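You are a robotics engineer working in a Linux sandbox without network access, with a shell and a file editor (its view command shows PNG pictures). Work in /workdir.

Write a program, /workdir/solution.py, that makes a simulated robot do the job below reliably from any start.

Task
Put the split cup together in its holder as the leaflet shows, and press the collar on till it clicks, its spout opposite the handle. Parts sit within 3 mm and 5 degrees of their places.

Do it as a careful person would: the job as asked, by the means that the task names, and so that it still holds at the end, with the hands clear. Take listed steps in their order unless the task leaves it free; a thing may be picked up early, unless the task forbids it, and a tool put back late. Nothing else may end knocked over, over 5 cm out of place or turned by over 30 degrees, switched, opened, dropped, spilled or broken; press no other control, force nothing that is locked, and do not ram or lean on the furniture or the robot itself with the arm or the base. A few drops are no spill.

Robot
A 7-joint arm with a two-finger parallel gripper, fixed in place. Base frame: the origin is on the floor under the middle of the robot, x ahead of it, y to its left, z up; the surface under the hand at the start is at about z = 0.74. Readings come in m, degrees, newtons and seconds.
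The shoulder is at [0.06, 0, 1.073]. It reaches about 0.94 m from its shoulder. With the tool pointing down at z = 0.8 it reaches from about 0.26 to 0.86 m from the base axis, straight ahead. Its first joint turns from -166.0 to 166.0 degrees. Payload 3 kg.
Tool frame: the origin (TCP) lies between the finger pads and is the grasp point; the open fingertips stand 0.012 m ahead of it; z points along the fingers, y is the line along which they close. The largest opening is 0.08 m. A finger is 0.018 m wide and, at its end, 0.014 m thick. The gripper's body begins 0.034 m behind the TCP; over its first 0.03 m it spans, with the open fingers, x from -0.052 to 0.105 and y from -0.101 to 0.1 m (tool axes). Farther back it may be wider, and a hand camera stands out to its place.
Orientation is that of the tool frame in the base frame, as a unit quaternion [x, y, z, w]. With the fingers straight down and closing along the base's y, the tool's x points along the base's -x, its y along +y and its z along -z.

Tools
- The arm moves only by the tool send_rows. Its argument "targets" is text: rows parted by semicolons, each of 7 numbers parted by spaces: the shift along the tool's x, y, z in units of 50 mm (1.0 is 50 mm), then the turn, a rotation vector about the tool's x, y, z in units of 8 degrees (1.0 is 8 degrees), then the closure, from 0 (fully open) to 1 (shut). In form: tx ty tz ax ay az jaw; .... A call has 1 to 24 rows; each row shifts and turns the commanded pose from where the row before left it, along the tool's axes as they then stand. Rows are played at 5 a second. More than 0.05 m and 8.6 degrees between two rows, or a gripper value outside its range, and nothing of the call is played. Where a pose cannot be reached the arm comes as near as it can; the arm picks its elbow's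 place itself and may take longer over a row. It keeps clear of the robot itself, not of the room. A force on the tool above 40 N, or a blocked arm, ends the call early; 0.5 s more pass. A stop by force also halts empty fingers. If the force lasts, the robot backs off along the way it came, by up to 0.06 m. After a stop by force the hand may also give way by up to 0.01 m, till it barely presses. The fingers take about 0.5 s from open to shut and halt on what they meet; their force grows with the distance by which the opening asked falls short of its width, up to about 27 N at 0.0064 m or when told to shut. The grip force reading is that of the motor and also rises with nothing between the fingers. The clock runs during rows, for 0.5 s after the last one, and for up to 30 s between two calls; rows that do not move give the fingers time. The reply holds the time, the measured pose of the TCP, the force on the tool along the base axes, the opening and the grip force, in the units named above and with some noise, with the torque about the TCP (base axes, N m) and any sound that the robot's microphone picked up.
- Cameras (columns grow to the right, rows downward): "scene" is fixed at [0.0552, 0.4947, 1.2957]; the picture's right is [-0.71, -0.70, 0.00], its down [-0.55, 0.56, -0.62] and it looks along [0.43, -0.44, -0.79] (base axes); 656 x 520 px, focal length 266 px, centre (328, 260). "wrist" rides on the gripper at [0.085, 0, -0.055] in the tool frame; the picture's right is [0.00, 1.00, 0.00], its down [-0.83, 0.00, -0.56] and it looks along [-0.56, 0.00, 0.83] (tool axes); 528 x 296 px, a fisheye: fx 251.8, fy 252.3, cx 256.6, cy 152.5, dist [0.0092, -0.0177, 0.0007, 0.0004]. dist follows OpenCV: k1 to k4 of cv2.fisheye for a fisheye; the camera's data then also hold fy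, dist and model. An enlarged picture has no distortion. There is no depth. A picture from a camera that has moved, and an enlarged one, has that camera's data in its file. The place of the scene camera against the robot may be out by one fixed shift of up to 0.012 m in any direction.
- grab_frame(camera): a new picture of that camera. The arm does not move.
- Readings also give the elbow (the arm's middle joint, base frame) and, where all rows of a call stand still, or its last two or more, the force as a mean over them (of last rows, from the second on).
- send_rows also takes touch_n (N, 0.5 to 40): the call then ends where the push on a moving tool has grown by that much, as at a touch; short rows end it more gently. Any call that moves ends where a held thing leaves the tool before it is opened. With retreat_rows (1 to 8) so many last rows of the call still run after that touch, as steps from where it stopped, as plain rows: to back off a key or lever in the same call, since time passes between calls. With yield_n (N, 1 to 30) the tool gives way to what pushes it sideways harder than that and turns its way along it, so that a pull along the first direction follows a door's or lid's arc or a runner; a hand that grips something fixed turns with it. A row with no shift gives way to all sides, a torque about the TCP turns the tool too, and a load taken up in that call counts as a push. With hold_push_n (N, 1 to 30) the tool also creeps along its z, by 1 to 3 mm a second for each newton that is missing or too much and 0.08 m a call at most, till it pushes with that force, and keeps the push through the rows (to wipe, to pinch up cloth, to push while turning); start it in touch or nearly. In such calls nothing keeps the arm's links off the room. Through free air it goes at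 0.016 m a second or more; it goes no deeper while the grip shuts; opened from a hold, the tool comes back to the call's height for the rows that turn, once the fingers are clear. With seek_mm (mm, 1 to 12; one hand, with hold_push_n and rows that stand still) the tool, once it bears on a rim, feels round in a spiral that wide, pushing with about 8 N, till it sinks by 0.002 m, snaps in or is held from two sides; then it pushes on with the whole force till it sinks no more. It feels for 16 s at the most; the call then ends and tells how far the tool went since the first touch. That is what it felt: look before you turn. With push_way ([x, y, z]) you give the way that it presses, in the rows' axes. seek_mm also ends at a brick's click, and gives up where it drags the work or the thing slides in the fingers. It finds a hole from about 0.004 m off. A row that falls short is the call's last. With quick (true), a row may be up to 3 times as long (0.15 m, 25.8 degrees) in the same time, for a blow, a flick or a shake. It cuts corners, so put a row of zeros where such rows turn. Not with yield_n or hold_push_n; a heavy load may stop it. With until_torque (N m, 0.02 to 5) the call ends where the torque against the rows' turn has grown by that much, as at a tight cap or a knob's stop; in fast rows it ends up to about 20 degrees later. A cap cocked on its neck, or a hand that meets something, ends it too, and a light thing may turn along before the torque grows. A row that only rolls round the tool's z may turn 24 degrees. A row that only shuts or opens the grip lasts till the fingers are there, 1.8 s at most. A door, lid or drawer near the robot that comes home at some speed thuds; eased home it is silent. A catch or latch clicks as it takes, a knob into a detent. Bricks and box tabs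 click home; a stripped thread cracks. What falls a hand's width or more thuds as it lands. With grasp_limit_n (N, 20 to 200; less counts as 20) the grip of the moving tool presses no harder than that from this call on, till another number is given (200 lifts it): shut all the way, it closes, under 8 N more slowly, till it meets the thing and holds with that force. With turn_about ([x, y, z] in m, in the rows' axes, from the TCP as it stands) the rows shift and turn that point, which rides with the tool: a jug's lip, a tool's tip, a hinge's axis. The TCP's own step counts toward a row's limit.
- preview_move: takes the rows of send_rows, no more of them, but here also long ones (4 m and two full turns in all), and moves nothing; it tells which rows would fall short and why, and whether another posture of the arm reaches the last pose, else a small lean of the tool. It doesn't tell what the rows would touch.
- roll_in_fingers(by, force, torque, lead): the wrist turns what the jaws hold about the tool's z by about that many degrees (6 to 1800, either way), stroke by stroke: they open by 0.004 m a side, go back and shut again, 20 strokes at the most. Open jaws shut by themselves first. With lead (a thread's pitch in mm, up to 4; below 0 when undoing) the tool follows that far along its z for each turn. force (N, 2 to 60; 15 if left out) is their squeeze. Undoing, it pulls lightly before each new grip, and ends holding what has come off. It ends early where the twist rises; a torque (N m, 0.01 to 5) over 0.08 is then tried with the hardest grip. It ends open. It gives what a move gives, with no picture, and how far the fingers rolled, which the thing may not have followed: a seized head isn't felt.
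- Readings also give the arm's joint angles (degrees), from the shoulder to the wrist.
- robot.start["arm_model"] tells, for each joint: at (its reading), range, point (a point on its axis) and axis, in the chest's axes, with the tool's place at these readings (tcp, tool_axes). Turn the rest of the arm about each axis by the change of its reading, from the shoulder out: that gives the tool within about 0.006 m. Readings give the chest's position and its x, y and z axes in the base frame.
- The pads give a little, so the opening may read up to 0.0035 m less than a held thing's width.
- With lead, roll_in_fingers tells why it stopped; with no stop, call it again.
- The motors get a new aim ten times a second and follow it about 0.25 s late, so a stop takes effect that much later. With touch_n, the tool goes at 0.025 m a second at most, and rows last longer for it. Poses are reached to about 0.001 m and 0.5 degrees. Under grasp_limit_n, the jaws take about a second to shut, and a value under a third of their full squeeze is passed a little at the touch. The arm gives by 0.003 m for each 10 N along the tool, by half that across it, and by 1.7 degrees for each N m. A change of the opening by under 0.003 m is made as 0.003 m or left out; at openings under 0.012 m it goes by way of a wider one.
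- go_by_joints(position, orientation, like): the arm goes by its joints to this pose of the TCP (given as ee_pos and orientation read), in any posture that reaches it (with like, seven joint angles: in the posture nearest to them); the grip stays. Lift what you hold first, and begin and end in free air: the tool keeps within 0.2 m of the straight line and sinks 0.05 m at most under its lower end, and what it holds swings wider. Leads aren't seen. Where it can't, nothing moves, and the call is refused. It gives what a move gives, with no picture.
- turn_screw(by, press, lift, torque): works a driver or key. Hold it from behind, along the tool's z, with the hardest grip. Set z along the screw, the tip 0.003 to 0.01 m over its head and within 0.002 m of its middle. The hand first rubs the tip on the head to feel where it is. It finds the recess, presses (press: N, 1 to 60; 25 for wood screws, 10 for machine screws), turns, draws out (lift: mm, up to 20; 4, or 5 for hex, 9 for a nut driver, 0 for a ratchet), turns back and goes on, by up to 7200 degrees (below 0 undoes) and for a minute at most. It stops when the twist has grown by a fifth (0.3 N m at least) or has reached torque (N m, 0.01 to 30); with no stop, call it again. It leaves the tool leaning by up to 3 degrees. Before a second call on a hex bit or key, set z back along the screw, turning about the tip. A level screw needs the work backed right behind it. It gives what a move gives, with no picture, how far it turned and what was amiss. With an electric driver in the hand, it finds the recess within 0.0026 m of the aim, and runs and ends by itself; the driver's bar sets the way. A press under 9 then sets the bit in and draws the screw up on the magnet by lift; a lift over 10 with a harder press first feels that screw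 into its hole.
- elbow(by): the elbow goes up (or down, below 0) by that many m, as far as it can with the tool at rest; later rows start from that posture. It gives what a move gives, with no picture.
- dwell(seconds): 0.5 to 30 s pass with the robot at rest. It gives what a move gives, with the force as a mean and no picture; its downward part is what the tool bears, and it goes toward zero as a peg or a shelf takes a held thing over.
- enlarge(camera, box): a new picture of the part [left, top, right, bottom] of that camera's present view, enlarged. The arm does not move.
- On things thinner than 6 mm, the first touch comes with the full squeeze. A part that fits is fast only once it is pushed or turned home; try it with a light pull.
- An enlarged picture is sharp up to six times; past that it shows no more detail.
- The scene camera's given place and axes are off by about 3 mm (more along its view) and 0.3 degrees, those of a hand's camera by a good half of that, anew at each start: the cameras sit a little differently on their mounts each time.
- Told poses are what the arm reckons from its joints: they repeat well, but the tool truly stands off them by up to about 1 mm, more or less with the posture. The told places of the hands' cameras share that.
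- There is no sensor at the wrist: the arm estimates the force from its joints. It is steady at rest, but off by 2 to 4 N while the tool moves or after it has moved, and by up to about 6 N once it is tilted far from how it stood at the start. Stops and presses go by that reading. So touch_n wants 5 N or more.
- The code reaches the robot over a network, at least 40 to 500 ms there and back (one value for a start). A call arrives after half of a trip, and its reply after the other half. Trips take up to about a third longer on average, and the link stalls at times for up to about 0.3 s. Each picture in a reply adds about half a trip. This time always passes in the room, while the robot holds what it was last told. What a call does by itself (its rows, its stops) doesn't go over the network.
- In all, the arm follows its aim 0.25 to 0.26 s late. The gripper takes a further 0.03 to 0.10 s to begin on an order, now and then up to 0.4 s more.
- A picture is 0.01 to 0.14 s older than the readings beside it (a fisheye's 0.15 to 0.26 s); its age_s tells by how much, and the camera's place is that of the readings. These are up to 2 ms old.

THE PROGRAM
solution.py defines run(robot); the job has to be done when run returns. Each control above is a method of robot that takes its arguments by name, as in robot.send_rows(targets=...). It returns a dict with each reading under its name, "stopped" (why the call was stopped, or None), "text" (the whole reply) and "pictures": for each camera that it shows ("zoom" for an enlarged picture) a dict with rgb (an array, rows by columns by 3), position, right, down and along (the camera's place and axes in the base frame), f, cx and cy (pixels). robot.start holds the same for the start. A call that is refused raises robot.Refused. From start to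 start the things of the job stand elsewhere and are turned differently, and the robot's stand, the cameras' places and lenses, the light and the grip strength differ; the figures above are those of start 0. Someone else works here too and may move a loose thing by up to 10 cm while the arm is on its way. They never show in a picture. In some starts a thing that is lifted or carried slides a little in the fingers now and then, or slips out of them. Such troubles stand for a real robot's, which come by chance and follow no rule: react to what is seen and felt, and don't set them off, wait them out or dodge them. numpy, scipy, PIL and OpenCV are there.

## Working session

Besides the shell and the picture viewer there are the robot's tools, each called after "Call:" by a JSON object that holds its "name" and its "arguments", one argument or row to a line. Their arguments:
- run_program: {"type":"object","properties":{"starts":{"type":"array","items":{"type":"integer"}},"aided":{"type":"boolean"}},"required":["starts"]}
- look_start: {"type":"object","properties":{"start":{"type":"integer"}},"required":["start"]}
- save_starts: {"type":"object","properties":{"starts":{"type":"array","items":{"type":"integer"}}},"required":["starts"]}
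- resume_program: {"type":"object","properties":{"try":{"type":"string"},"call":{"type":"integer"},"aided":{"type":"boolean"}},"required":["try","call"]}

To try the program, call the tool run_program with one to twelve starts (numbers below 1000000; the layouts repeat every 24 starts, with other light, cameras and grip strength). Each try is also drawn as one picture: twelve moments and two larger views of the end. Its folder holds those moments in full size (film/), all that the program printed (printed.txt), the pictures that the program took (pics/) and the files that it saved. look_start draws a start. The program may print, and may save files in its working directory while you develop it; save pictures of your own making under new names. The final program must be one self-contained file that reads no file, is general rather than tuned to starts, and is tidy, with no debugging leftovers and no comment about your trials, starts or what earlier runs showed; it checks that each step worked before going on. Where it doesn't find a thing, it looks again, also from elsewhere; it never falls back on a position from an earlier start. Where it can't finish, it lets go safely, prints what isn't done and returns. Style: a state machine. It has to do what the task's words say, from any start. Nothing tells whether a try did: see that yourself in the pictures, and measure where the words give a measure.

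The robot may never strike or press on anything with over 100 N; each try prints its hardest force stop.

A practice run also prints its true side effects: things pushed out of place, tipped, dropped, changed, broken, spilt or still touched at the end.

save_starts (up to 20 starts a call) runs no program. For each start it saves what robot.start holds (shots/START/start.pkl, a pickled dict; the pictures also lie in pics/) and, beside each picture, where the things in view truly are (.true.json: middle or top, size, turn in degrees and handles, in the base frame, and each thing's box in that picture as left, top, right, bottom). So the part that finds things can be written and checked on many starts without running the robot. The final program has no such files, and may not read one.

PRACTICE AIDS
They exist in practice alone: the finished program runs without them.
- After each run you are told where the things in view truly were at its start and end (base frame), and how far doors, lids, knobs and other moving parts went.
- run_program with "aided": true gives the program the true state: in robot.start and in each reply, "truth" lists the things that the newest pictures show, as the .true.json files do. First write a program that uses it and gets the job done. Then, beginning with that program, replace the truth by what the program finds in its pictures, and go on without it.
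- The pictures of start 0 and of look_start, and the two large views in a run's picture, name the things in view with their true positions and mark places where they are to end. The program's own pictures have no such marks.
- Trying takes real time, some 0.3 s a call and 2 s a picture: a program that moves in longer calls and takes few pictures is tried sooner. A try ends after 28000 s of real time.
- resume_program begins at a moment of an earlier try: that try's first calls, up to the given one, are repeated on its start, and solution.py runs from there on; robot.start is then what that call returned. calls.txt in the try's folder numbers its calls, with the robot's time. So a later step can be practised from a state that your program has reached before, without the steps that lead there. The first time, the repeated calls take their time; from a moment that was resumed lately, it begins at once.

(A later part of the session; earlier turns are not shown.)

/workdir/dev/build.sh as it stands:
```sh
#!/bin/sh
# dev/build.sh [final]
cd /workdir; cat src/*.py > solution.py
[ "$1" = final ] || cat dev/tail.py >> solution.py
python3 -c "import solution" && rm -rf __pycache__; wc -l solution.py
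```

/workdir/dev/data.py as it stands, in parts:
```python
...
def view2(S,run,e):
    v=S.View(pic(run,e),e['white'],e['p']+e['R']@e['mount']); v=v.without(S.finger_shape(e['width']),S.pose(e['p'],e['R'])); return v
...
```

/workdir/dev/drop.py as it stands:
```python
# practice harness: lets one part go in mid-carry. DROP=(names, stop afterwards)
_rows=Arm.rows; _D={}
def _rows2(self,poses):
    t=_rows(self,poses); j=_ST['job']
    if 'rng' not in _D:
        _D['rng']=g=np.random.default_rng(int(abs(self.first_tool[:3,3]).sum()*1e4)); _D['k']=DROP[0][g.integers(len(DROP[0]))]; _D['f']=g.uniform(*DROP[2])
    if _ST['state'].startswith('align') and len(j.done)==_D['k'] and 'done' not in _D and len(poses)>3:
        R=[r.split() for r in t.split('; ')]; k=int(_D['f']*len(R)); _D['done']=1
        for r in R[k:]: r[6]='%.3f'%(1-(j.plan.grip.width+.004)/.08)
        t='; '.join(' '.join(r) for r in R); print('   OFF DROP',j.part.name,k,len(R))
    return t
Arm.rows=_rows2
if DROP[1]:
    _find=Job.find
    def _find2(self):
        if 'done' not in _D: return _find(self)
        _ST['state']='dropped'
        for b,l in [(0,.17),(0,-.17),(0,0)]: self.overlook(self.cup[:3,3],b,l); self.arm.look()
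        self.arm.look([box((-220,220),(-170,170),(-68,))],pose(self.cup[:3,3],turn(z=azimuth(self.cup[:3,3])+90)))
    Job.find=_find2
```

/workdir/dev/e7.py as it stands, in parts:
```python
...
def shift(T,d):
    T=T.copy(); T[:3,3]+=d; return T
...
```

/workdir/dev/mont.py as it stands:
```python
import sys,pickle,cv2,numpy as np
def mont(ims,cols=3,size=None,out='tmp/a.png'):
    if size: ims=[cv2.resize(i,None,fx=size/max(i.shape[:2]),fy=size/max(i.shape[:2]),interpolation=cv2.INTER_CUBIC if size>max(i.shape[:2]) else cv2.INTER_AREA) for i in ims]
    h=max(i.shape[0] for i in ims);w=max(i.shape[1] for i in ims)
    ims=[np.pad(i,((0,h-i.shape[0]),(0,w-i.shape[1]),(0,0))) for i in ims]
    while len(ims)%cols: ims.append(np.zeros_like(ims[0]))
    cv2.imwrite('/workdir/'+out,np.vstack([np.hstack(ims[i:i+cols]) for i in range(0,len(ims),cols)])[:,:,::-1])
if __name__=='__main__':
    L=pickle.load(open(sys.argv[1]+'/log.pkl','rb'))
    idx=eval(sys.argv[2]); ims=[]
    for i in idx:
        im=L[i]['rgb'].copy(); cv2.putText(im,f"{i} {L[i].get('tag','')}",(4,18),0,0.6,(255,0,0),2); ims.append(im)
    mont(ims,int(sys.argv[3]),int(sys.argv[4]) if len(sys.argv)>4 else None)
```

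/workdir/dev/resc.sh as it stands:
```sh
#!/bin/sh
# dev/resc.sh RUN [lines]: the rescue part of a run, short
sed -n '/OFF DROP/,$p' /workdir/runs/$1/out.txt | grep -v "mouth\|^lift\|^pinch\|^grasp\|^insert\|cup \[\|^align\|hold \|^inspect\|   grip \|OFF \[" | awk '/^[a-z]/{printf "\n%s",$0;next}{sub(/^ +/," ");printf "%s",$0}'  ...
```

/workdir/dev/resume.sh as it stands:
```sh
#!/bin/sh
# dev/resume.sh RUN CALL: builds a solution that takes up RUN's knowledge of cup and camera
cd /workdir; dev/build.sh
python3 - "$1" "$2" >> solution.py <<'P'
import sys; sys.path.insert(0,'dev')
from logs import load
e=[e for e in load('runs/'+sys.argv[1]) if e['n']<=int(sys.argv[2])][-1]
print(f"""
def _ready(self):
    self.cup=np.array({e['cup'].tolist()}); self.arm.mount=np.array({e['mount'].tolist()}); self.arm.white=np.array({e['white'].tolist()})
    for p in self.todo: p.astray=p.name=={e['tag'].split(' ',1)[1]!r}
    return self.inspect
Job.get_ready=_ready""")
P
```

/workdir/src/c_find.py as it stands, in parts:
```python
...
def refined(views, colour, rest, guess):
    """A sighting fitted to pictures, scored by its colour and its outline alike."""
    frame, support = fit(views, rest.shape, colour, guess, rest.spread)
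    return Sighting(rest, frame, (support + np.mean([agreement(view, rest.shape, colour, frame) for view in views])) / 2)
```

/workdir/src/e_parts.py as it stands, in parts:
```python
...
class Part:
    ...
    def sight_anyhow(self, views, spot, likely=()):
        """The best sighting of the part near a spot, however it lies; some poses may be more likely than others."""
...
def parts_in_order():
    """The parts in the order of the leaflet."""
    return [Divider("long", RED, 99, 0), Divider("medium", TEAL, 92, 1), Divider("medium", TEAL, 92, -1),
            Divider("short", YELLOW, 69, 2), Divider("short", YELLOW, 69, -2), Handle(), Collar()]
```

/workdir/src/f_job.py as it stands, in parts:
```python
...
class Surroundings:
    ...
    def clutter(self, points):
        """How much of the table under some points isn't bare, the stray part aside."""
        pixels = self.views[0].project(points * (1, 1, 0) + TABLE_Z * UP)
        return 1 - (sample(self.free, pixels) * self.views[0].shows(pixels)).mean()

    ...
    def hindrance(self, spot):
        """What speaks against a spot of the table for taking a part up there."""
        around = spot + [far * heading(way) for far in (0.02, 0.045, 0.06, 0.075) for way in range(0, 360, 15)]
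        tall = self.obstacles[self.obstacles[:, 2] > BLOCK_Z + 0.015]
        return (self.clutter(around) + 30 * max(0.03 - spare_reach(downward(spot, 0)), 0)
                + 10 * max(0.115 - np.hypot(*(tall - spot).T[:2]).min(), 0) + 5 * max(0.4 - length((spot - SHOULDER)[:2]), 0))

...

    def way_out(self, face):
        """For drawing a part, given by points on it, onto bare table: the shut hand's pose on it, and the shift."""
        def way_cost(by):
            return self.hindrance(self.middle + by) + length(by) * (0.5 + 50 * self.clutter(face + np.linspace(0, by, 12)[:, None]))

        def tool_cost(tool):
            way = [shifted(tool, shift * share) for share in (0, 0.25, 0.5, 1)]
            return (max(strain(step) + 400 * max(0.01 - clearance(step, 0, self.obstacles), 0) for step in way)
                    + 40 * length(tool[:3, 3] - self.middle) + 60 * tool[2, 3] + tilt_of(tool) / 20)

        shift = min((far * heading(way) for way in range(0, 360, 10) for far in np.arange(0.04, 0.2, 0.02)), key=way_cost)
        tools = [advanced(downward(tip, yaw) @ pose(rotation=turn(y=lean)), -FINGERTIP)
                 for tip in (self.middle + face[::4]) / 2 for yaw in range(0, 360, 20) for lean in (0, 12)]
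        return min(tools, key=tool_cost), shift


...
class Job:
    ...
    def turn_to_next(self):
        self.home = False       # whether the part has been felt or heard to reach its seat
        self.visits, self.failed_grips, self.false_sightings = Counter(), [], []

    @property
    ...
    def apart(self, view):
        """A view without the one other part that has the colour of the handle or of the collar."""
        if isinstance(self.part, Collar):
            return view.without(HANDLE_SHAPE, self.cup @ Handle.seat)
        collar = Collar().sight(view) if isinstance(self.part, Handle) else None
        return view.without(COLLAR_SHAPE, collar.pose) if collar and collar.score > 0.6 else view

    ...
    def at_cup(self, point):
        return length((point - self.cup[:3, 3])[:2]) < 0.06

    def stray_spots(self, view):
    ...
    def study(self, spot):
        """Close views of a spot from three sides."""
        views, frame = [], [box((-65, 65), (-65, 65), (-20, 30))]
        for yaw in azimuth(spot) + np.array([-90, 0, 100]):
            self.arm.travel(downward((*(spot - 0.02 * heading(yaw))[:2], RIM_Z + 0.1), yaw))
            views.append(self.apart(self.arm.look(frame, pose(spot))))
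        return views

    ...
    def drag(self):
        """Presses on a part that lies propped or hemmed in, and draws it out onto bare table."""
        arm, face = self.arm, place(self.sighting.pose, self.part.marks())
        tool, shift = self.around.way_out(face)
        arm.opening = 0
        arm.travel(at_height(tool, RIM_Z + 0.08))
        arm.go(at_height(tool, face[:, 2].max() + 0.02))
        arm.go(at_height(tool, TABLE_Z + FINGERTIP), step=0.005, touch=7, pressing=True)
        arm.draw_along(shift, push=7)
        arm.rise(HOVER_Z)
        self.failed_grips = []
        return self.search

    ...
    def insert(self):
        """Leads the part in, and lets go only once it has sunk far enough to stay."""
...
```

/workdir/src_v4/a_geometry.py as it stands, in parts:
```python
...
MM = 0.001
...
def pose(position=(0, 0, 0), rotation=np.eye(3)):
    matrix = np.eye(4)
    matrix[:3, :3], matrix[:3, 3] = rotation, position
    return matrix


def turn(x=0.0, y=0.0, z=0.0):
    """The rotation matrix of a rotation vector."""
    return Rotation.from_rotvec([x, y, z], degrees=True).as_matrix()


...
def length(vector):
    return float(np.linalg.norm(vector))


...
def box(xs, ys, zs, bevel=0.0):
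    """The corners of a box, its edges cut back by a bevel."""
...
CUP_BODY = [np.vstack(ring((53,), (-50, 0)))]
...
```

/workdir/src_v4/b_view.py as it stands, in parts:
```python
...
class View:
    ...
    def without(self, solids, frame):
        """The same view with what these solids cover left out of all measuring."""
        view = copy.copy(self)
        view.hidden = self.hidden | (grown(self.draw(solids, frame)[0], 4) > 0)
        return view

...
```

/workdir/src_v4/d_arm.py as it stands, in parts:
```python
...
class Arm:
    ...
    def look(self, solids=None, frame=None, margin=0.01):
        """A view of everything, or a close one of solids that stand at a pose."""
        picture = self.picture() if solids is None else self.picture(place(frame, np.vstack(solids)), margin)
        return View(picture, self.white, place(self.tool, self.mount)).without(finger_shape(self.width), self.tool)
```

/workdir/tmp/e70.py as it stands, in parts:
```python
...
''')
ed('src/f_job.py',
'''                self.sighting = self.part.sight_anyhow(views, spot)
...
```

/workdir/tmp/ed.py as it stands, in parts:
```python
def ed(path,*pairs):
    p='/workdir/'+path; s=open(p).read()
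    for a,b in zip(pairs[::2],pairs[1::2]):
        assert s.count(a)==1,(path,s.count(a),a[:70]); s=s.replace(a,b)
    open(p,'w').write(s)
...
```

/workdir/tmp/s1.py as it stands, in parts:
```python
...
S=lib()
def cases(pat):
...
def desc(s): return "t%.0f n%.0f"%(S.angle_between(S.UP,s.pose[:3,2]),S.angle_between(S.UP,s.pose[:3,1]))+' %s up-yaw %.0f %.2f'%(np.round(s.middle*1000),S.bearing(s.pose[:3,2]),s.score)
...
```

View /workdir/runs/055_start23/film.png

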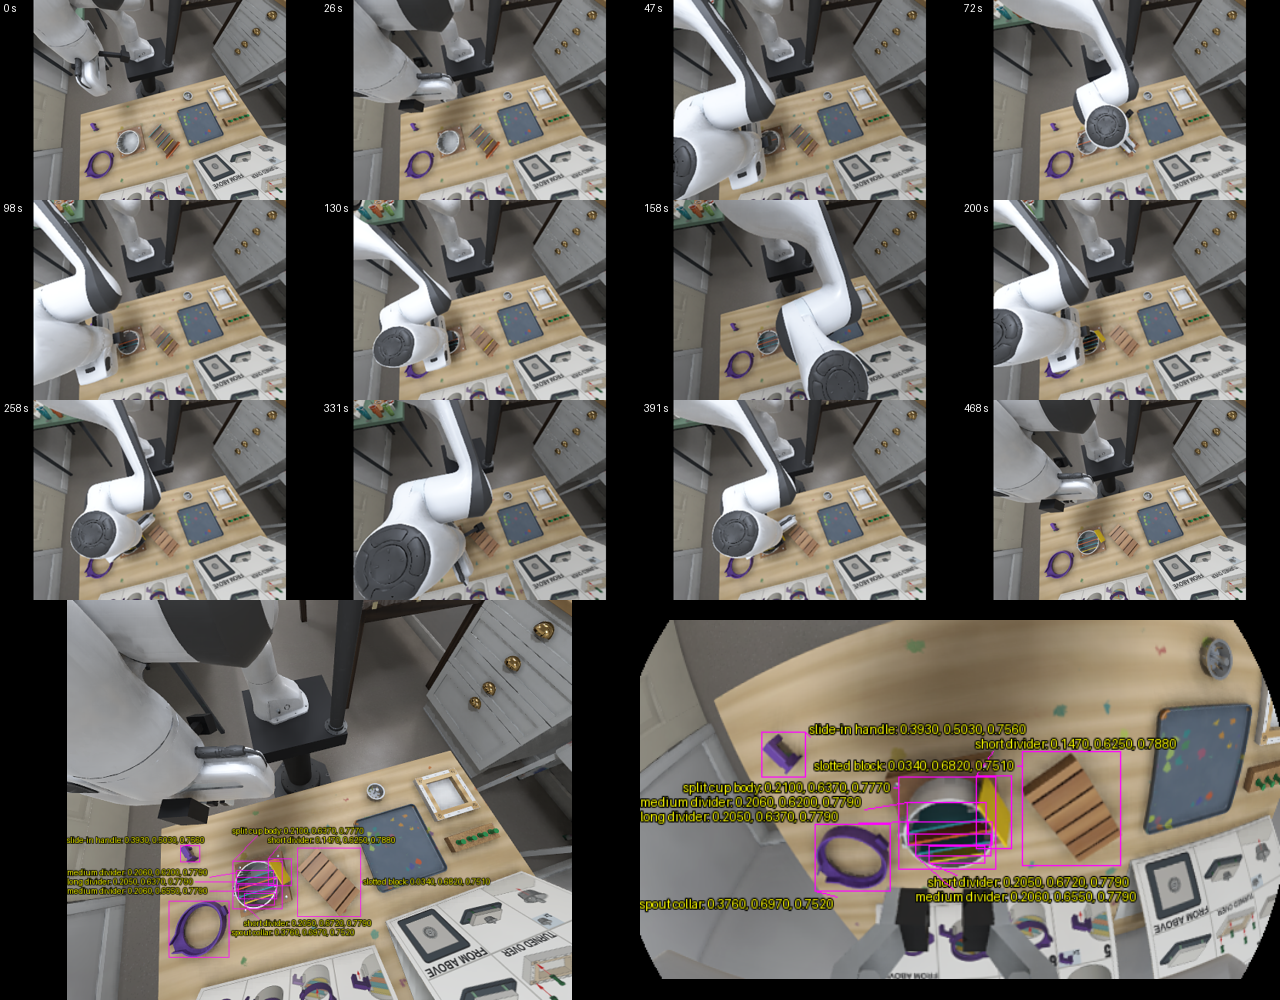

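```bash
cd /workdir; python3 dev/logs.py 3 480 "runs/055_start23:search short#0,search short#1,search short#2,search short#3" "runs/055_start3:search long#0"  2>&1 | tail -3; cat dev/logs.py | head -40
```

```text
import sys,pickle,json,glob,cv2,numpy as np
sys.path.insert(0,'/workdir/dev')
from mont import mont
def pic(run,e):
    f=f"{run}/pics/{e['n']:03d}_{e['cam']}"
    c=json.load(open(f+'.json'))
    for k in ('position','right','down','along','dist'):
        if k in c: c[k]=np.array(c[k])
    c['rgb']=cv2.imread(f+'.png')[:,:,::-1].copy()
    return c
def load(run):
    L=pickle.load(open(run+'/log.pkl','rb'))
    files=sorted(glob.glob(run+'/pics/*.png'),key=lambda f:int(f.split('/')[-1].split('_')[0]))
    files=[f for f in files if not f.split('/')[-1].startswith('000')]
    if len(files)==len(L)+1: files=files[1:]
    if len(files)==len(L):
        for e,f in zip(L,files): e['n']=int(f.split('/')[-1].split('_')[0])
    else: print('count mismatch',run,len(files),len(L))
    return L
if __name__=='__main__':
    ims=[]
    for spec in sys.argv[3:]:
        run,tags=spec.split(':'); L=load(run)
        for tag in tags.split(','):
            k=0
            if '#' in tag: tag,k=tag.split('#'); k=int(k)
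            e=[e for e in L if e['tag'].startswith(tag)][k]
            im=pic(run,e)['rgb']; cv2.putText(im,f"{run[-7:]} {e['tag']}",(4,18),0,0.6,(255,0,0),2); ims.append(im)
    mont(ims,int(sys.argv[1]),int(sys.argv[2]))
```

View /workdir/tmp/a.png

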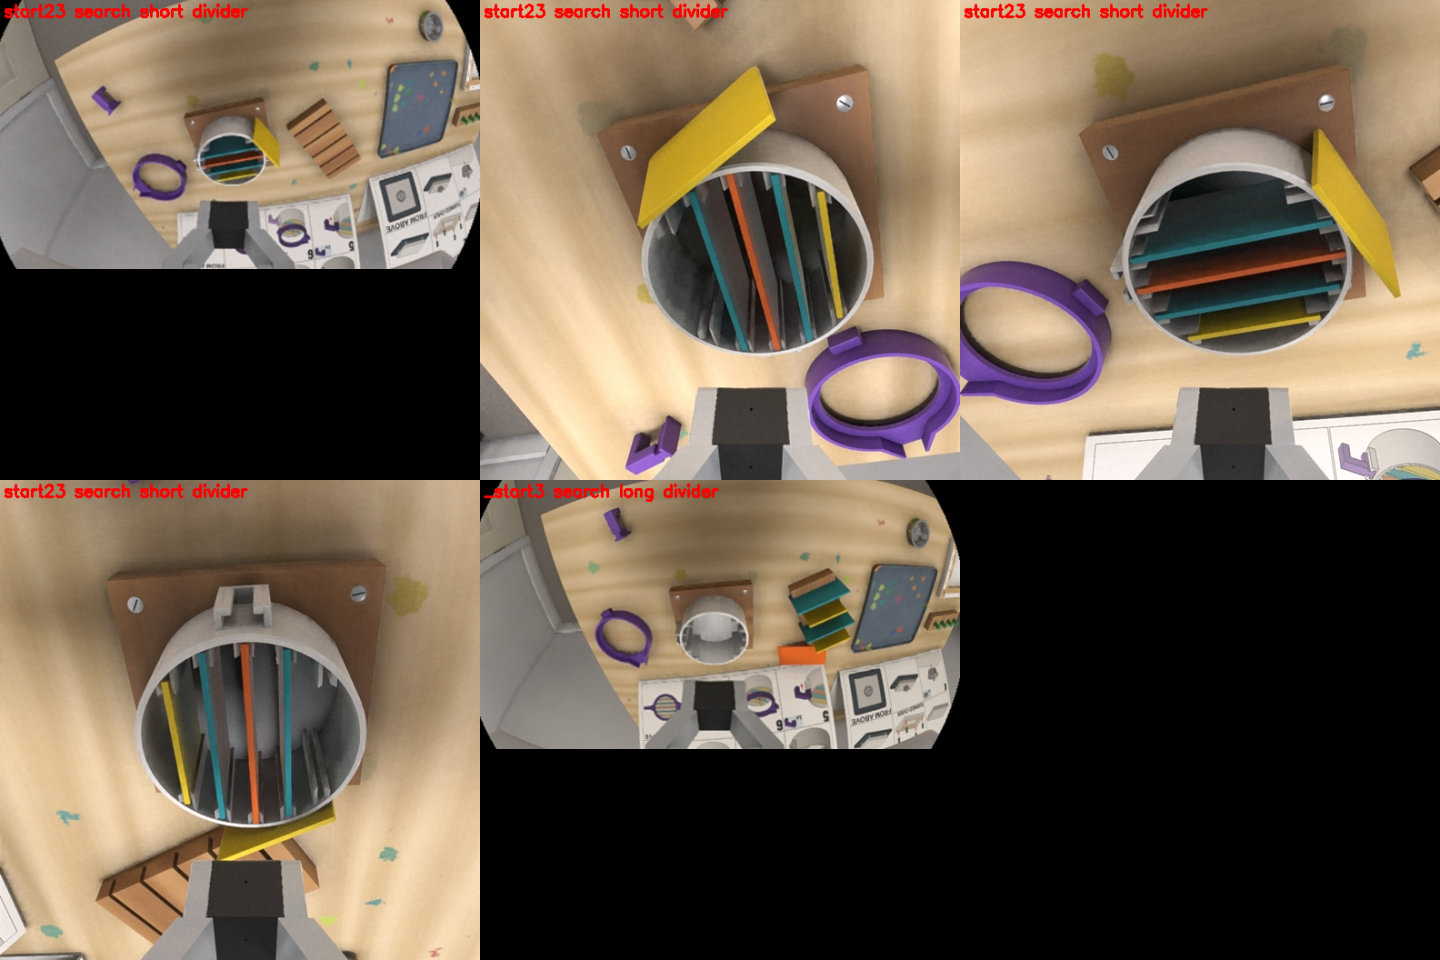

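```bash
cd /workdir; cat > tmp/s10.py <<'EOF'
import sys; sys.path.insert(0,'tmp')
from s1 import *
for pat in('055_start23',):
  for i,(run,es,sp,part) in enumerate(cases(pat)):
    V=[view2(S,run,e) for e in es]; cup=es[0]['cup']
    print(np.round(sp*1000), np.round(cup[:3,3]*1000))
    if sp[2]>.8: sp=cup[:3,3]-.01*S.UP
    a=part.sight_anyhow(V,sp)
    W=[v.without(S.CUP_BODY,cup) if (sp-cup[:3,3])[:2]@(v.origin-cup[:3,3])[:2]<0 else v for v in V]
    b=part.sight_anyhow(W,sp)
    seat=cup@S.parts_in_order()[3].seat
    X=[v.without([part.top],seat) for v in W]
    c=part.sight_anyhow(X,sp)
    anyhow=S.replace(part.rest,shape=part.shape,spread=(8,8,8,15,15,15))
    g=S.pose((.147,.625,.788),S.turn(z=109))@S.pose((0,0,-.029))
    d=S.refined(V,part.colour,anyhow,g); e=S.refined(W,part.colour,anyhow,g)
    print(run[5:],i,part.name,desc(a),'|',desc(b),'|',desc(c),'| true',desc(d),desc(e),flush=True)
EOF
timeout 550 python3 tmp/s10.py
```

```text
[205. 638. 808.] [205. 638. 808.]
055_start23 0 short divider t38 n128 [135. 622. 794.] up-yaw 27 0.37 | t38 n128 [135. 622. 794.] up-yaw 27 0.37 | t10 n100 [146. 627. 788.] up-yaw 28 0.74 | true t10 n80 [146. 627. 788.] up-yaw 28 0.74 t10 n80 [146. 627. 788.] up-yaw 28 0.74
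[138. 653. 762.] [205. 638. 808.]
055_start23 1 short divider t2 n88 [142. 625. 783.] up-yaw 25 0.36 | t10 n100 [146. 627. 788.] up-yaw 25 0.88 | t10 n100 [146. 627. 788.] up-yaw 25 0.88 | true t10 n80 [146. 627. 788.] up-yaw 25 0.74 t10 n80 [146. 627. 788.] up-yaw 25 0.88
[205. 638. 808.] [205. 638. 808.]
055_start23 2 short divider t1 n91 [140. 626. 783.] up-yaw 23 0.32 | t1 n91 [140. 626. 783.] up-yaw 23 0.32 | t1 n89 [140. 626. 783.] up-yaw 23 0.32 | true t12 n78 [146. 626. 788.] up-yaw 23 0.75 t12 n78 [146. 626. 788.] up-yaw 23 0.75
[140. 647. 762.] [205. 638. 808.]
055_start23 3 short divider t30 n60 [139. 623. 791.] up-yaw 22 0.51 | t12 n102 [147. 626. 788.] up-yaw 20 0.91 | t12 n78 [147. 626. 788.] up-yaw 20 0.91 | true t12 n78 [147. 626. 788.] up-yaw 20 0.77 t12 n78 [147. 626. 788.] up-yaw 20 0.91
[205. 638. 808.] [205. 638. 808.]
055_start23 4 short divider t2 n88 [141. 624. 783.] up-yaw 20 0.34 | t2 n88 [141. 624. 783.] up-yaw 20 0.34 | t2 n88 [141. 624. 783.] up-yaw 19 0.34 | true t13 n77 [147. 625. 788.] up-yaw 19 0.72 t13 n77 [147. 625. 788.] up-yaw 19 0.72
[141. 645. 762.] [205. 638. 808.]
055_start23 5 short divider t30 n120 [139. 623. 791.] up-yaw 19 0.49 | t13 n77 [147. 626. 788.] up-yaw 19 0.90 | t13 n103 [147. 626. 788.] up-yaw 19 0.90 | true t13 n77 [147. 626. 788.] up-yaw 19 0.77 t13 n77 [147. 626. 788.] up-yaw 19 0.90
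```

```bash
cd /workdir; cat > tmp/e71.py <<'EOF'
from ed import *
ed('src/f_job.py',
'''        """Close views of a spot from three sides."""
        views, frame = [], [box((-65, 65), (-65, 65), (-20, 30))]
''','''        """Close views of a spot from three sides, without the cup where it stands in the way."""
        views, frame, middle = [], [box((-65, 65), (-65, 65), (-20, 30))], self.cup[:3, 3]
''',
'''            views.append(self.apart(self.arm.look(frame, pose(spot))))
''','''            view = self.apart(self.arm.look(frame, pose(spot)))
            behind_cup = (spot - middle)[:2] @ (view.origin - middle)[:2] < 0
            views.append(view.without(CUP_BODY, self.cup) if behind_cup else view)
''')
EOF
cd tmp && python3 e71.py; cd ..; grep -n "grab_frame" runs/055_start23/calls.txt | sed -n 8,14p; grep -n "grab_frame" runs/055_start3/calls.txt | sed -n 8,16p; python3 dev/logs.py 3 480 "runs/055_start3:search long#1,search long#2,search long#3,search long#12,search long#16,search long#17"
```

```text
112:112 180.9 s grab_frame
127:127 206.0 s grab_frame
143:143 247.0 s grab_frame
145:145 250.2 s grab_frame
147:147 252.9 s grab_frame
149:149 255.2 s grab_frame
160:160 270.7 s grab_frame
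80:80 138.1 s grab_frame
103:103 174.2 s grab_frame
126:126 210.4 s grab_frame
149:149 246.0 s grab_frame
165:165 279.7 s grab_frame
180:180 315.0 s grab_frame
197:197 348.2 s grab_frame
212:212 383.5 s grab_frame
214:214 385.7 s grab_frame
```

View /workdir/tmp/a.png

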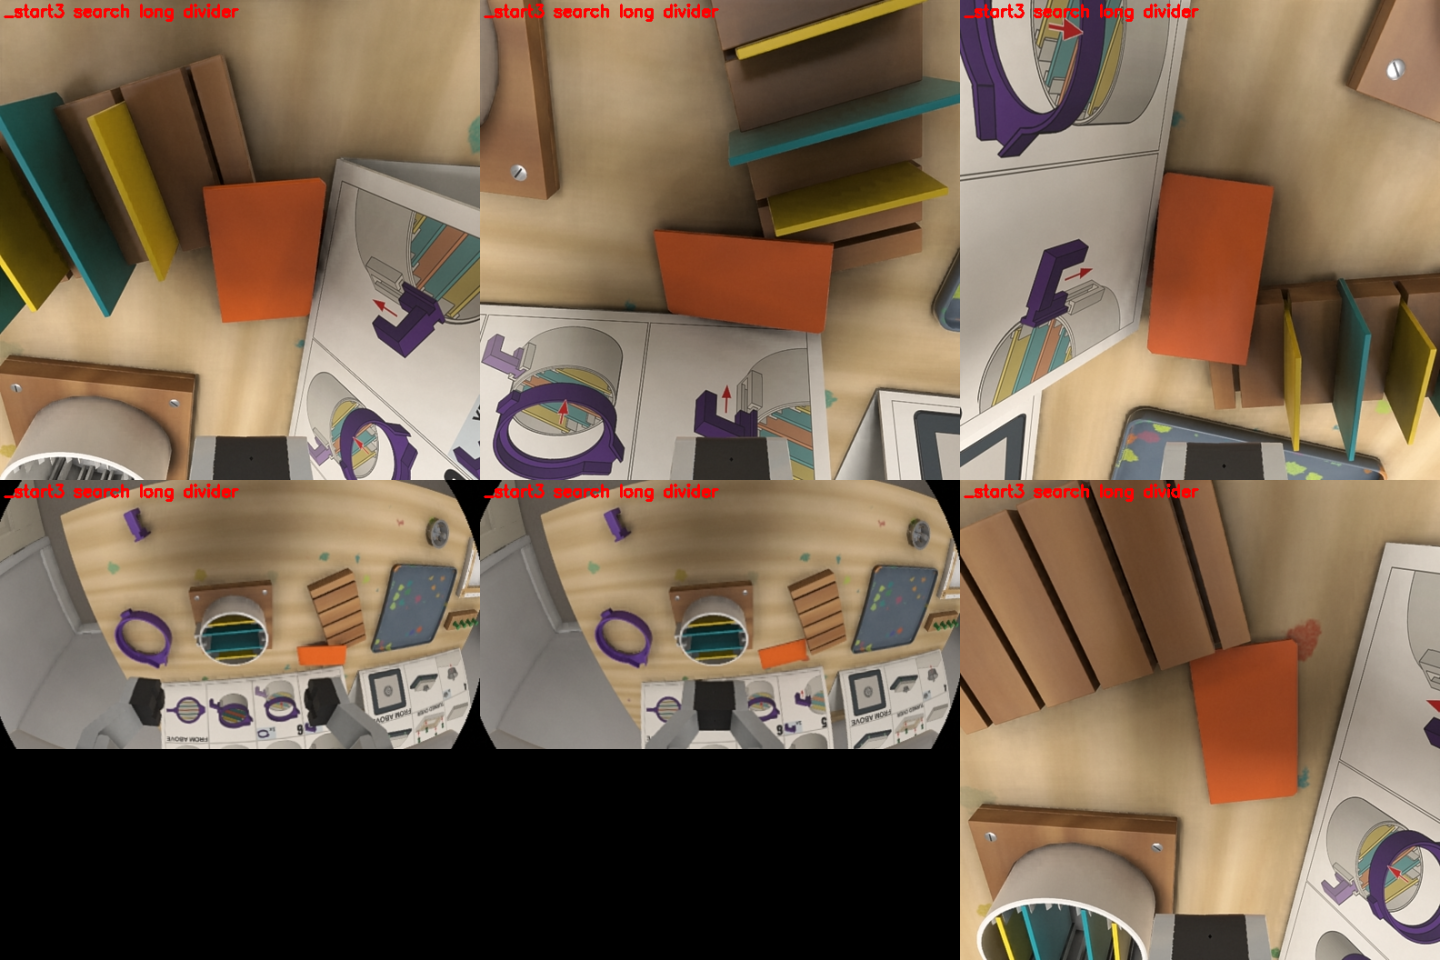

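```bash
cd /workdir; cat > tmp/e72.py <<'EOF'
from ed import *
ed('src/f_job.py',
'''    def way_out(self, face):
        """For drawing a part, given by points on it, onto bare table: the shut hand's pose on it, and the shift."""
        def way_cost(by):
            return self.hindrance(self.middle + by) + length(by) * (0.5 + 50 * self.clutter(face + np.linspace(0, by, 12)[:, None]))
''','''    def way_out(self, face, tight_spots):
        """For drawing a part, given by points on it, onto bare table: the shut hand's pose on it, and the shift."""
        def way_cost(by):
            end, swept = self.middle + by, face + np.linspace(0, by, 12)[:, None]
            tightness = sum(max(0.1 - length(end - spot), 0) for spot in tight_spots)
            return self.hindrance(end) + 20 * tightness + length(by) * (0.5 + 50 * self.clutter(swept))
''',
'''        tool, shift = self.around.way_out(face)
''','''        tool, shift = self.around.way_out(face, self.tight_spots)
        self.tight_spots.append(self.sighting.middle)
''',
'''        self.visits, self.failed_grips, self.false_sightings = Counter(), [], []
''','''        self.visits, self.failed_grips, self.false_sightings, self.tight_spots = Counter(), [], [], []
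''')
EOF
cd tmp && python3 e72.py; cd ..; dev/resume.sh 055_start3 149
```

```text
1645 solution.py
```

Call:
{"name": "resume_program", "arguments": {
  "try": "055_start3",
  "call": 149
}}

```text
start 3: the program ran to its end; ended at 1404 s after 562 calls; force stops 0; side effects: none; picture: runs/056_start3/film.png
truly, at the start (base frame, m): short divider middle [0.44, 0.585, 0.775], turned -22.0 degrees; medium divider middle [0.403, 0.497, 0.775], turned -22.0 degrees; long divider middle [0.452, 0.615, 0.775], turned -22.0 degrees; medium divider middle [0.428, 0.556, 0.775], turned -22.0 degrees; short divider middle [0.415, 0.526, 0.775], turned -22.0 degrees; slide-in handle middle [0.516, 0.192, 0.756], turned -122.0 degrees; spout collar middle [0.707, 0.307, 0.752], turned -117.0 degrees
truly, at the end (base frame, m): short divider middle [0.584, 0.436, 0.779], turned 136.0 degrees; medium divider middle [0.573, 0.423, 0.779], turned 136.0 degrees; long divider middle [0.511, 0.603, 0.757], turned -35.0 degrees; medium divider middle [0.549, 0.399, 0.779], turned 136.0 degrees; short divider middle [0.537, 0.388, 0.779], turned 136.0 degrees; slide-in handle middle [0.516, 0.192, 0.756], turned -122.0 degrees; spout collar middle [0.707, 0.307, 0.752], turned -117.0 degrees; split cup body middle [0.564, 0.409, 0.777], turned -44.0 degrees; slotted block middle [0.428, 0.555, 0.751], turned -22.0 degrees
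Not done: medium divider, medium divider, long divider, short divider, short divider, handle, collar END t1404 calls 562
```

```bash
cd /workdir; dev/build.sh && (echo "DROP=([0,0,1,2,3,4],False,(0.15,0.95))"; cat dev/drop.py) >> solution.py; python3 -c "import solution"; rm -rf __pycache__
```

```text
1645 solution.py
```

Call:
{"name": "run_program", "arguments": {
  "starts": [3,23]
}}

```text
start 3: the program ran to its end; ended at 749 s after 412 calls; force stops 1, the hardest at 40 N; side effects: none; picture: runs/057_start3/film.png
truly, at the start (base frame, m): short divider middle [0.44, 0.585, 0.775], turned -22.0 degrees; medium divider middle [0.403, 0.497, 0.775], turned -22.0 degrees; long divider middle [0.452, 0.615, 0.775], turned -22.0 degrees; medium divider middle [0.428, 0.556, 0.775], turned -22.0 degrees; short divider middle [0.415, 0.526, 0.775], turned -22.0 degrees; slide-in handle middle [0.516, 0.192, 0.756], turned -122.0 degrees; spout collar middle [0.707, 0.307, 0.752], turned -117.0 degrees
truly, at the end (base frame, m): short divider middle [0.536, 0.388, 0.779], turned 136.0 degrees; medium divider middle [0.572, 0.425, 0.779], turned 136.0 degrees; long divider middle [0.56, 0.412, 0.779], turned 136.0 degrees; medium divider middle [0.548, 0.4, 0.779], turned 136.0 degrees; short divider middle [0.584, 0.436, 0.779], turned 136.0 degrees; slide-in handle middle [0.616, 0.359, 0.782], turned -44.0 degrees; spout collar middle [0.557, 0.415, 0.812], turned -45.0 degrees; split cup body middle [0.563, 0.409, 0.777], turned -44.0 degrees; slotted block middle [0.417, 0.559, 0.751], turned -28.0 degrees; split cup leaflet middle [0.733, 0.618, 0.873], turned -46.0 degrees
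Done: the dividers and the handle are in their seats, and the collar has clicked. END t749 calls 412

start 23: the program ran to its end; ended at 746 s after 394 calls; force stops 0; side effects: none; picture: runs/057_start23/film.png
truly, at the start (base frame, m): short divider middle [0.019, 0.709, 0.775], turned 29.0 degrees; medium divider middle [0.065, 0.624, 0.775], turned 29.0 degrees; long divider middle [0.004, 0.737, 0.775], turned 29.0 degrees; medium divider middle [0.035, 0.681, 0.775], turned 29.0 degrees; short divider middle [0.05, 0.653, 0.775], turned 29.0 degrees; slide-in handle middle [0.393, 0.503, 0.756], turned -64.0 degrees; spout collar middle [0.376, 0.697, 0.752], turned -161.0 degrees; split cup body middle [0.209, 0.637, 0.777], turned 0.0 degrees; slotted block middle [0.035, 0.681, 0.751], turned 29.0 degrees
truly, at the end (base frame, m): short divider middle [0.207, 0.672, 0.779], turned 178.0 degrees; medium divider middle [0.207, 0.654, 0.779], turned 178.0 degrees; long divider middle [0.205, 0.637, 0.779], turned 178.0 degrees; medium divider middle [0.206, 0.62, 0.779], turned 178.0 degrees; short divider middle [0.149, 0.624, 0.789], turned 114.0 degrees; slide-in handle middle [0.393, 0.503, 0.756], turned -64.0 degrees; spout collar middle [0.376, 0.697, 0.752], turned -161.0 degrees; split cup body middle [0.21, 0.637, 0.777], turned -2.0 degrees; slotted block middle [0.034, 0.681, 0.751], turned 29.0 degrees; split cup leaflet middle [0.184, 0.934, 0.873], turned -5.0 degrees; drip tray middle [-0.195, 0.652, 0.747], turned 0.0 degrees; pouring strainer middle [-0.195, 0.477, 0.757], turned 0.0 degrees
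Not done: short divider, handle, collar END t746 calls 394
```

```bash
cd /workdir; python3 dev/sum.py 057 | cut -c1-330; dev/resc.sh 057_start23 24 | sed 's/Q \[[^]]*\]//'; grep -n "STOP" -B3 runs/057_start3/out.txt
```

```text
3 OK t749  lon:sG.faglAR.f?Zf?ZVbf?ZD?ZVbf?ZD?ZVbf?ZDR.f?ZD?ZD?ZVSR.f?ZVSCUlAI. col:fagbfaglAI.P. | lon/align#26 OFF DROP long divider 4 24 | lon/align#26 sup 0.00 | lon/salvage#147 touch [1.3, -0.4, -38.6] [1.3, -0.3, 1.2] | lon/salvage#181 touch [0.5, -0.3, -13.5] [1.0, 0.0, 0.8] | lon/salvage#214 touch [0.6, 0.3, -6.2] [-0.6,
23 FAIL Not done: short divider, handle, collar t746  sho:faglAI.faglAR.f?ZVbf?ZVbf?ZVbf?ZVbf?ZVbf?ZVbf?ZVbf?ZVbf?ZVbf?ZVbf?ZVbf?ZVbf?ZVbf?ZVbf?ZVbX | sho/align#119 OFF DROP short divider 13 23 | sho/align#119 sup 0.01 | sho/salvage#133 touch [0.4, 0.3, -12.2] [-2.8, 1.5, 2.3] | sho/salvage#150 touch [-0.6, -0.2, -10.7] [-2.4, 0
 OFF DROP short 13 23
recover short #121 t197
search short #124 t199 sight t7 n97 [149, 625, 788] -66 0.75
size_up short #132 t215  plan [28, 0, 55] w 0.003 tilt 31 goal [292, 501, 755]
salvage short #133 t215  touch [0.4, 0.3, -12.2] [-2.8, 1.5, 2.3]
back_off short #137 t231
search short #140 t234 sight t173 n83 [149, 625, 789] -66 0.72
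size_up short #149 t250  plan [-22, 0, 1] w 0.003 tilt 7 goal [306, 478, 793]
salvage short #150 t250  touch [-0.6, -0.2, -10.7] [-2.4, 0.7, 1.6]
back_off short #154 t264 
find short #156 t266 
search short #156 t266  sight t173 n97 [149, 625, 788] 114 0.71
size_up short #165 t282  plan [0, 0, 1] w 0.003 tilt 7 goal [306, 478, 793]
salvage short #166 t282  touch [-0.4, -0.4, -10.9] [-1.3, 0.7, 2.9]
back_off short #170 t296 
find short #173 t299 
search short #173 t299  sight t7 n83 [149, 625, 788] 114 0.74
size_up short #183 t318 plan [-22, 0, 57] w 0.003 tilt 7 goal [284, 488, 741]
salvage short #184 t318 touch [-1.1, -0.3, -10.7] [-2.3, 0.4, 1.1]
back_off short #188 t332
search short #191 t335 sight t173 n83 [149, 625, 789] -66 0.71
size_up short #200 t350 plan [-22, 0, 1] w 0.003 tilt 7 goal [306, 478, 793]
salvage short #201 t350 touch [-0.6, -0.1, -10.5] [-0.9, 1.4, 2.2]
back_off short #205 t364

139-size_up long divider #231 t418 Q [10.8, 60.5, 58.4, 76.2, -51.7, 71.2, -78.3]
140-   plan [0.0, 10.0, 29.0] w 0.058 tilt 3.0 goal [559.0, 394.0, 810.0]
141-drag long divider #232 t418 Q [10.8, 60.5, 58.4, 76.2, -51.7, 71.2, -78.3]
142:   STOP stopped in row 6: the force on the tool passed its limit at 40 N (the readings are from after the stop); the commanded pose is now the measured one [0.5392, 0.5899, 0.768] [0.1, -0.3, 0.3]
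--
164-salvage long divider #281 t531
165-   touch [0.5, 0.1, -4.6] [0.3, -0.2, 0.9]
166-set_down long divider #287 t550
167:   STOP stopped in row 19: the held thing left the tool; the commanded pose is now the measured one [0.5524, 0.3665, 0.8563] [-0.3, 0.3, 0.1]
```

```bash
cd /workdir; cat > tmp/e73.py <<'EOF'
from ed import *
ed('src/f_job.py',
'''        return length((point - self.cup[:3, 3])[:2]) < 0.06
''','''        """Whether a point lies in or over the cup."""
        return length((point - self.cup[:3, 3])[:2]) < 53 * MM
''')
EOF
cd tmp && python3 e73.py; cd ..; grep grab_frame runs/057_start23/calls.txt | sed -n 8,11p; dev/resume.sh 057_start23 126
```

```text
110 177.7 s grab_frame
126 203.9 s grab_frame
143 238.2 s grab_frame
159 270.1 s grab_frame
1646 solution.py
```

Call:
{"name": "resume_program", "arguments": {
  "try": "057_start23",
  "call": 126
}}

```text
start 23: the program ran to its end; ended at 441 s after 128 calls; force stops 0; side effects: none; picture: runs/058_start23/film.png
truly, at the start (base frame, m): short divider middle [0.019, 0.709, 0.775], turned 29.0 degrees; medium divider middle [0.065, 0.624, 0.775], turned 29.0 degrees; long divider middle [0.004, 0.737, 0.775], turned 29.0 degrees; medium divider middle [0.035, 0.681, 0.775], turned 29.0 degrees; short divider middle [0.05, 0.653, 0.775], turned 29.0 degrees; slide-in handle middle [0.393, 0.503, 0.756], turned -64.0 degrees; spout collar middle [0.376, 0.697, 0.752], turned -161.0 degrees; split cup body middle [0.209, 0.637, 0.777], turned 0.0 degrees; slotted block middle [0.035, 0.681, 0.751], turned 29.0 degrees
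truly, at the end (base frame, m): short divider middle [0.205, 0.671, 0.779], turned -180.0 degrees; medium divider middle [0.206, 0.654, 0.779], turned -180.0 degrees; long divider middle [0.205, 0.637, 0.779], turned -180.0 degrees; medium divider middle [0.206, 0.62, 0.779], turned -180.0 degrees; short divider middle [0.205, 0.603, 0.779], turned -180.0 degrees; slide-in handle middle [0.282, 0.638, 0.782], turned 0.0 degrees; spout collar middle [0.201, 0.637, 0.812], turned 1.0 degrees; split cup body middle [0.209, 0.637, 0.777], turned 0.0 degrees; slotted block middle [0.029, 0.679, 0.751], turned 26.0 degrees; split cup leaflet middle [0.184, 0.934, 0.873], turned -5.0 degrees
Done: the dividers and the handle are in their seats, and the collar has clicked. END t440 calls 128
```

```bash
cd /workdir; awk 'length>120 {print FILENAME":"FNR": "$0}' src/*.py; python3 -m pyflakes --version 2>/dev/null; for n in $(grep -ho "def [a-z_]*" src/*.py | cut -c5- | sort -u) $(grep -hoE "^[A-Z_]+ =" src/*.py | cut -d' ' -f1); do c=$(cat src/*.py | grep -cw "$n"); [ $c -lt 2 ] && echo unused $n; done
```

```text
src/c_find.py:163:     return Sighting(rest, frame, (support + np.mean([agreement(view, rest.shape, colour, frame) for view in views])) / 2)
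src/d_arm.py:137:                 position=self.tool[:3, 3].tolist(), orientation=Rotation.from_matrix(self.tool[:3, :3]).as_quat().tolist(),
src/e_parts.py:81:             found = [refined([view], self.colour, rest, guess) for rough in (max(found, key=merit), min(found, key=distance))
src/e_parts.py:99:             return max(sightings, key=lambda one: sum(refined([view], self.colour, anyhow, one.pose).score for view in views))
src/e_parts.py:224:         aims = [(turn(x=roll + by), abs(roll) / 18) for roll in (0, 90, -90) for by in (0, 12, -12)] + [(stand[:3, :3], 10)]
src/e_parts.py:225:         for (point, across, width), swing, yaw, back in itertools.product(sides, np.arange(16) * 22.5, (0, 180), (0, 7)):
src/f_job.py:51:         seen = [sample(view.likeness(BARE_WOOD), view.project(points)) * view.shows(view.project(points)) for view in self.views]
src/f_job.py:56:         tools, opening = (plan.stand @ plan.grip.pose, shifted(plan.goal @ plan.grip.pose, 3 * MM * UP)), plan.grip.opening
src/f_job.py:64:                 + 10 * max(0.115 - np.hypot(*(tall - spot).T[:2]).min(), 0) + 5 * max(0.4 - length((spot - SHOULDER)[:2]), 0))
src/f_job.py:82:         shift = min((far * heading(way) for way in range(0, 360, 10) for far in np.arange(0.04, 0.2, 0.02)), key=way_cost)
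src/f_job.py:272:         return strain(take) + strain(put) + plan.grip.drawback + 2 * failures + length(change_between(take, self.arm.tool)) / 300
src/f_job.py:281:         return min((Plan(spun(stand, yaw), grip, self.cup @ part.seat) for grip in grips for yaw in part.alike), key=cost)
src/f_job.py:458:             return self.arm.can_go(*(step for ends in zip(way, way[1:]) for step in path_between(*ends, 1)[::-10][::-1]))
src/f_job.py:465:         hemmed_in = around.room(self.plan) < -3.5 * MM or len(self.failed_grips) > (2 if self.plan.grip.width < 0.01 else 0)
unused rotation_vector
```

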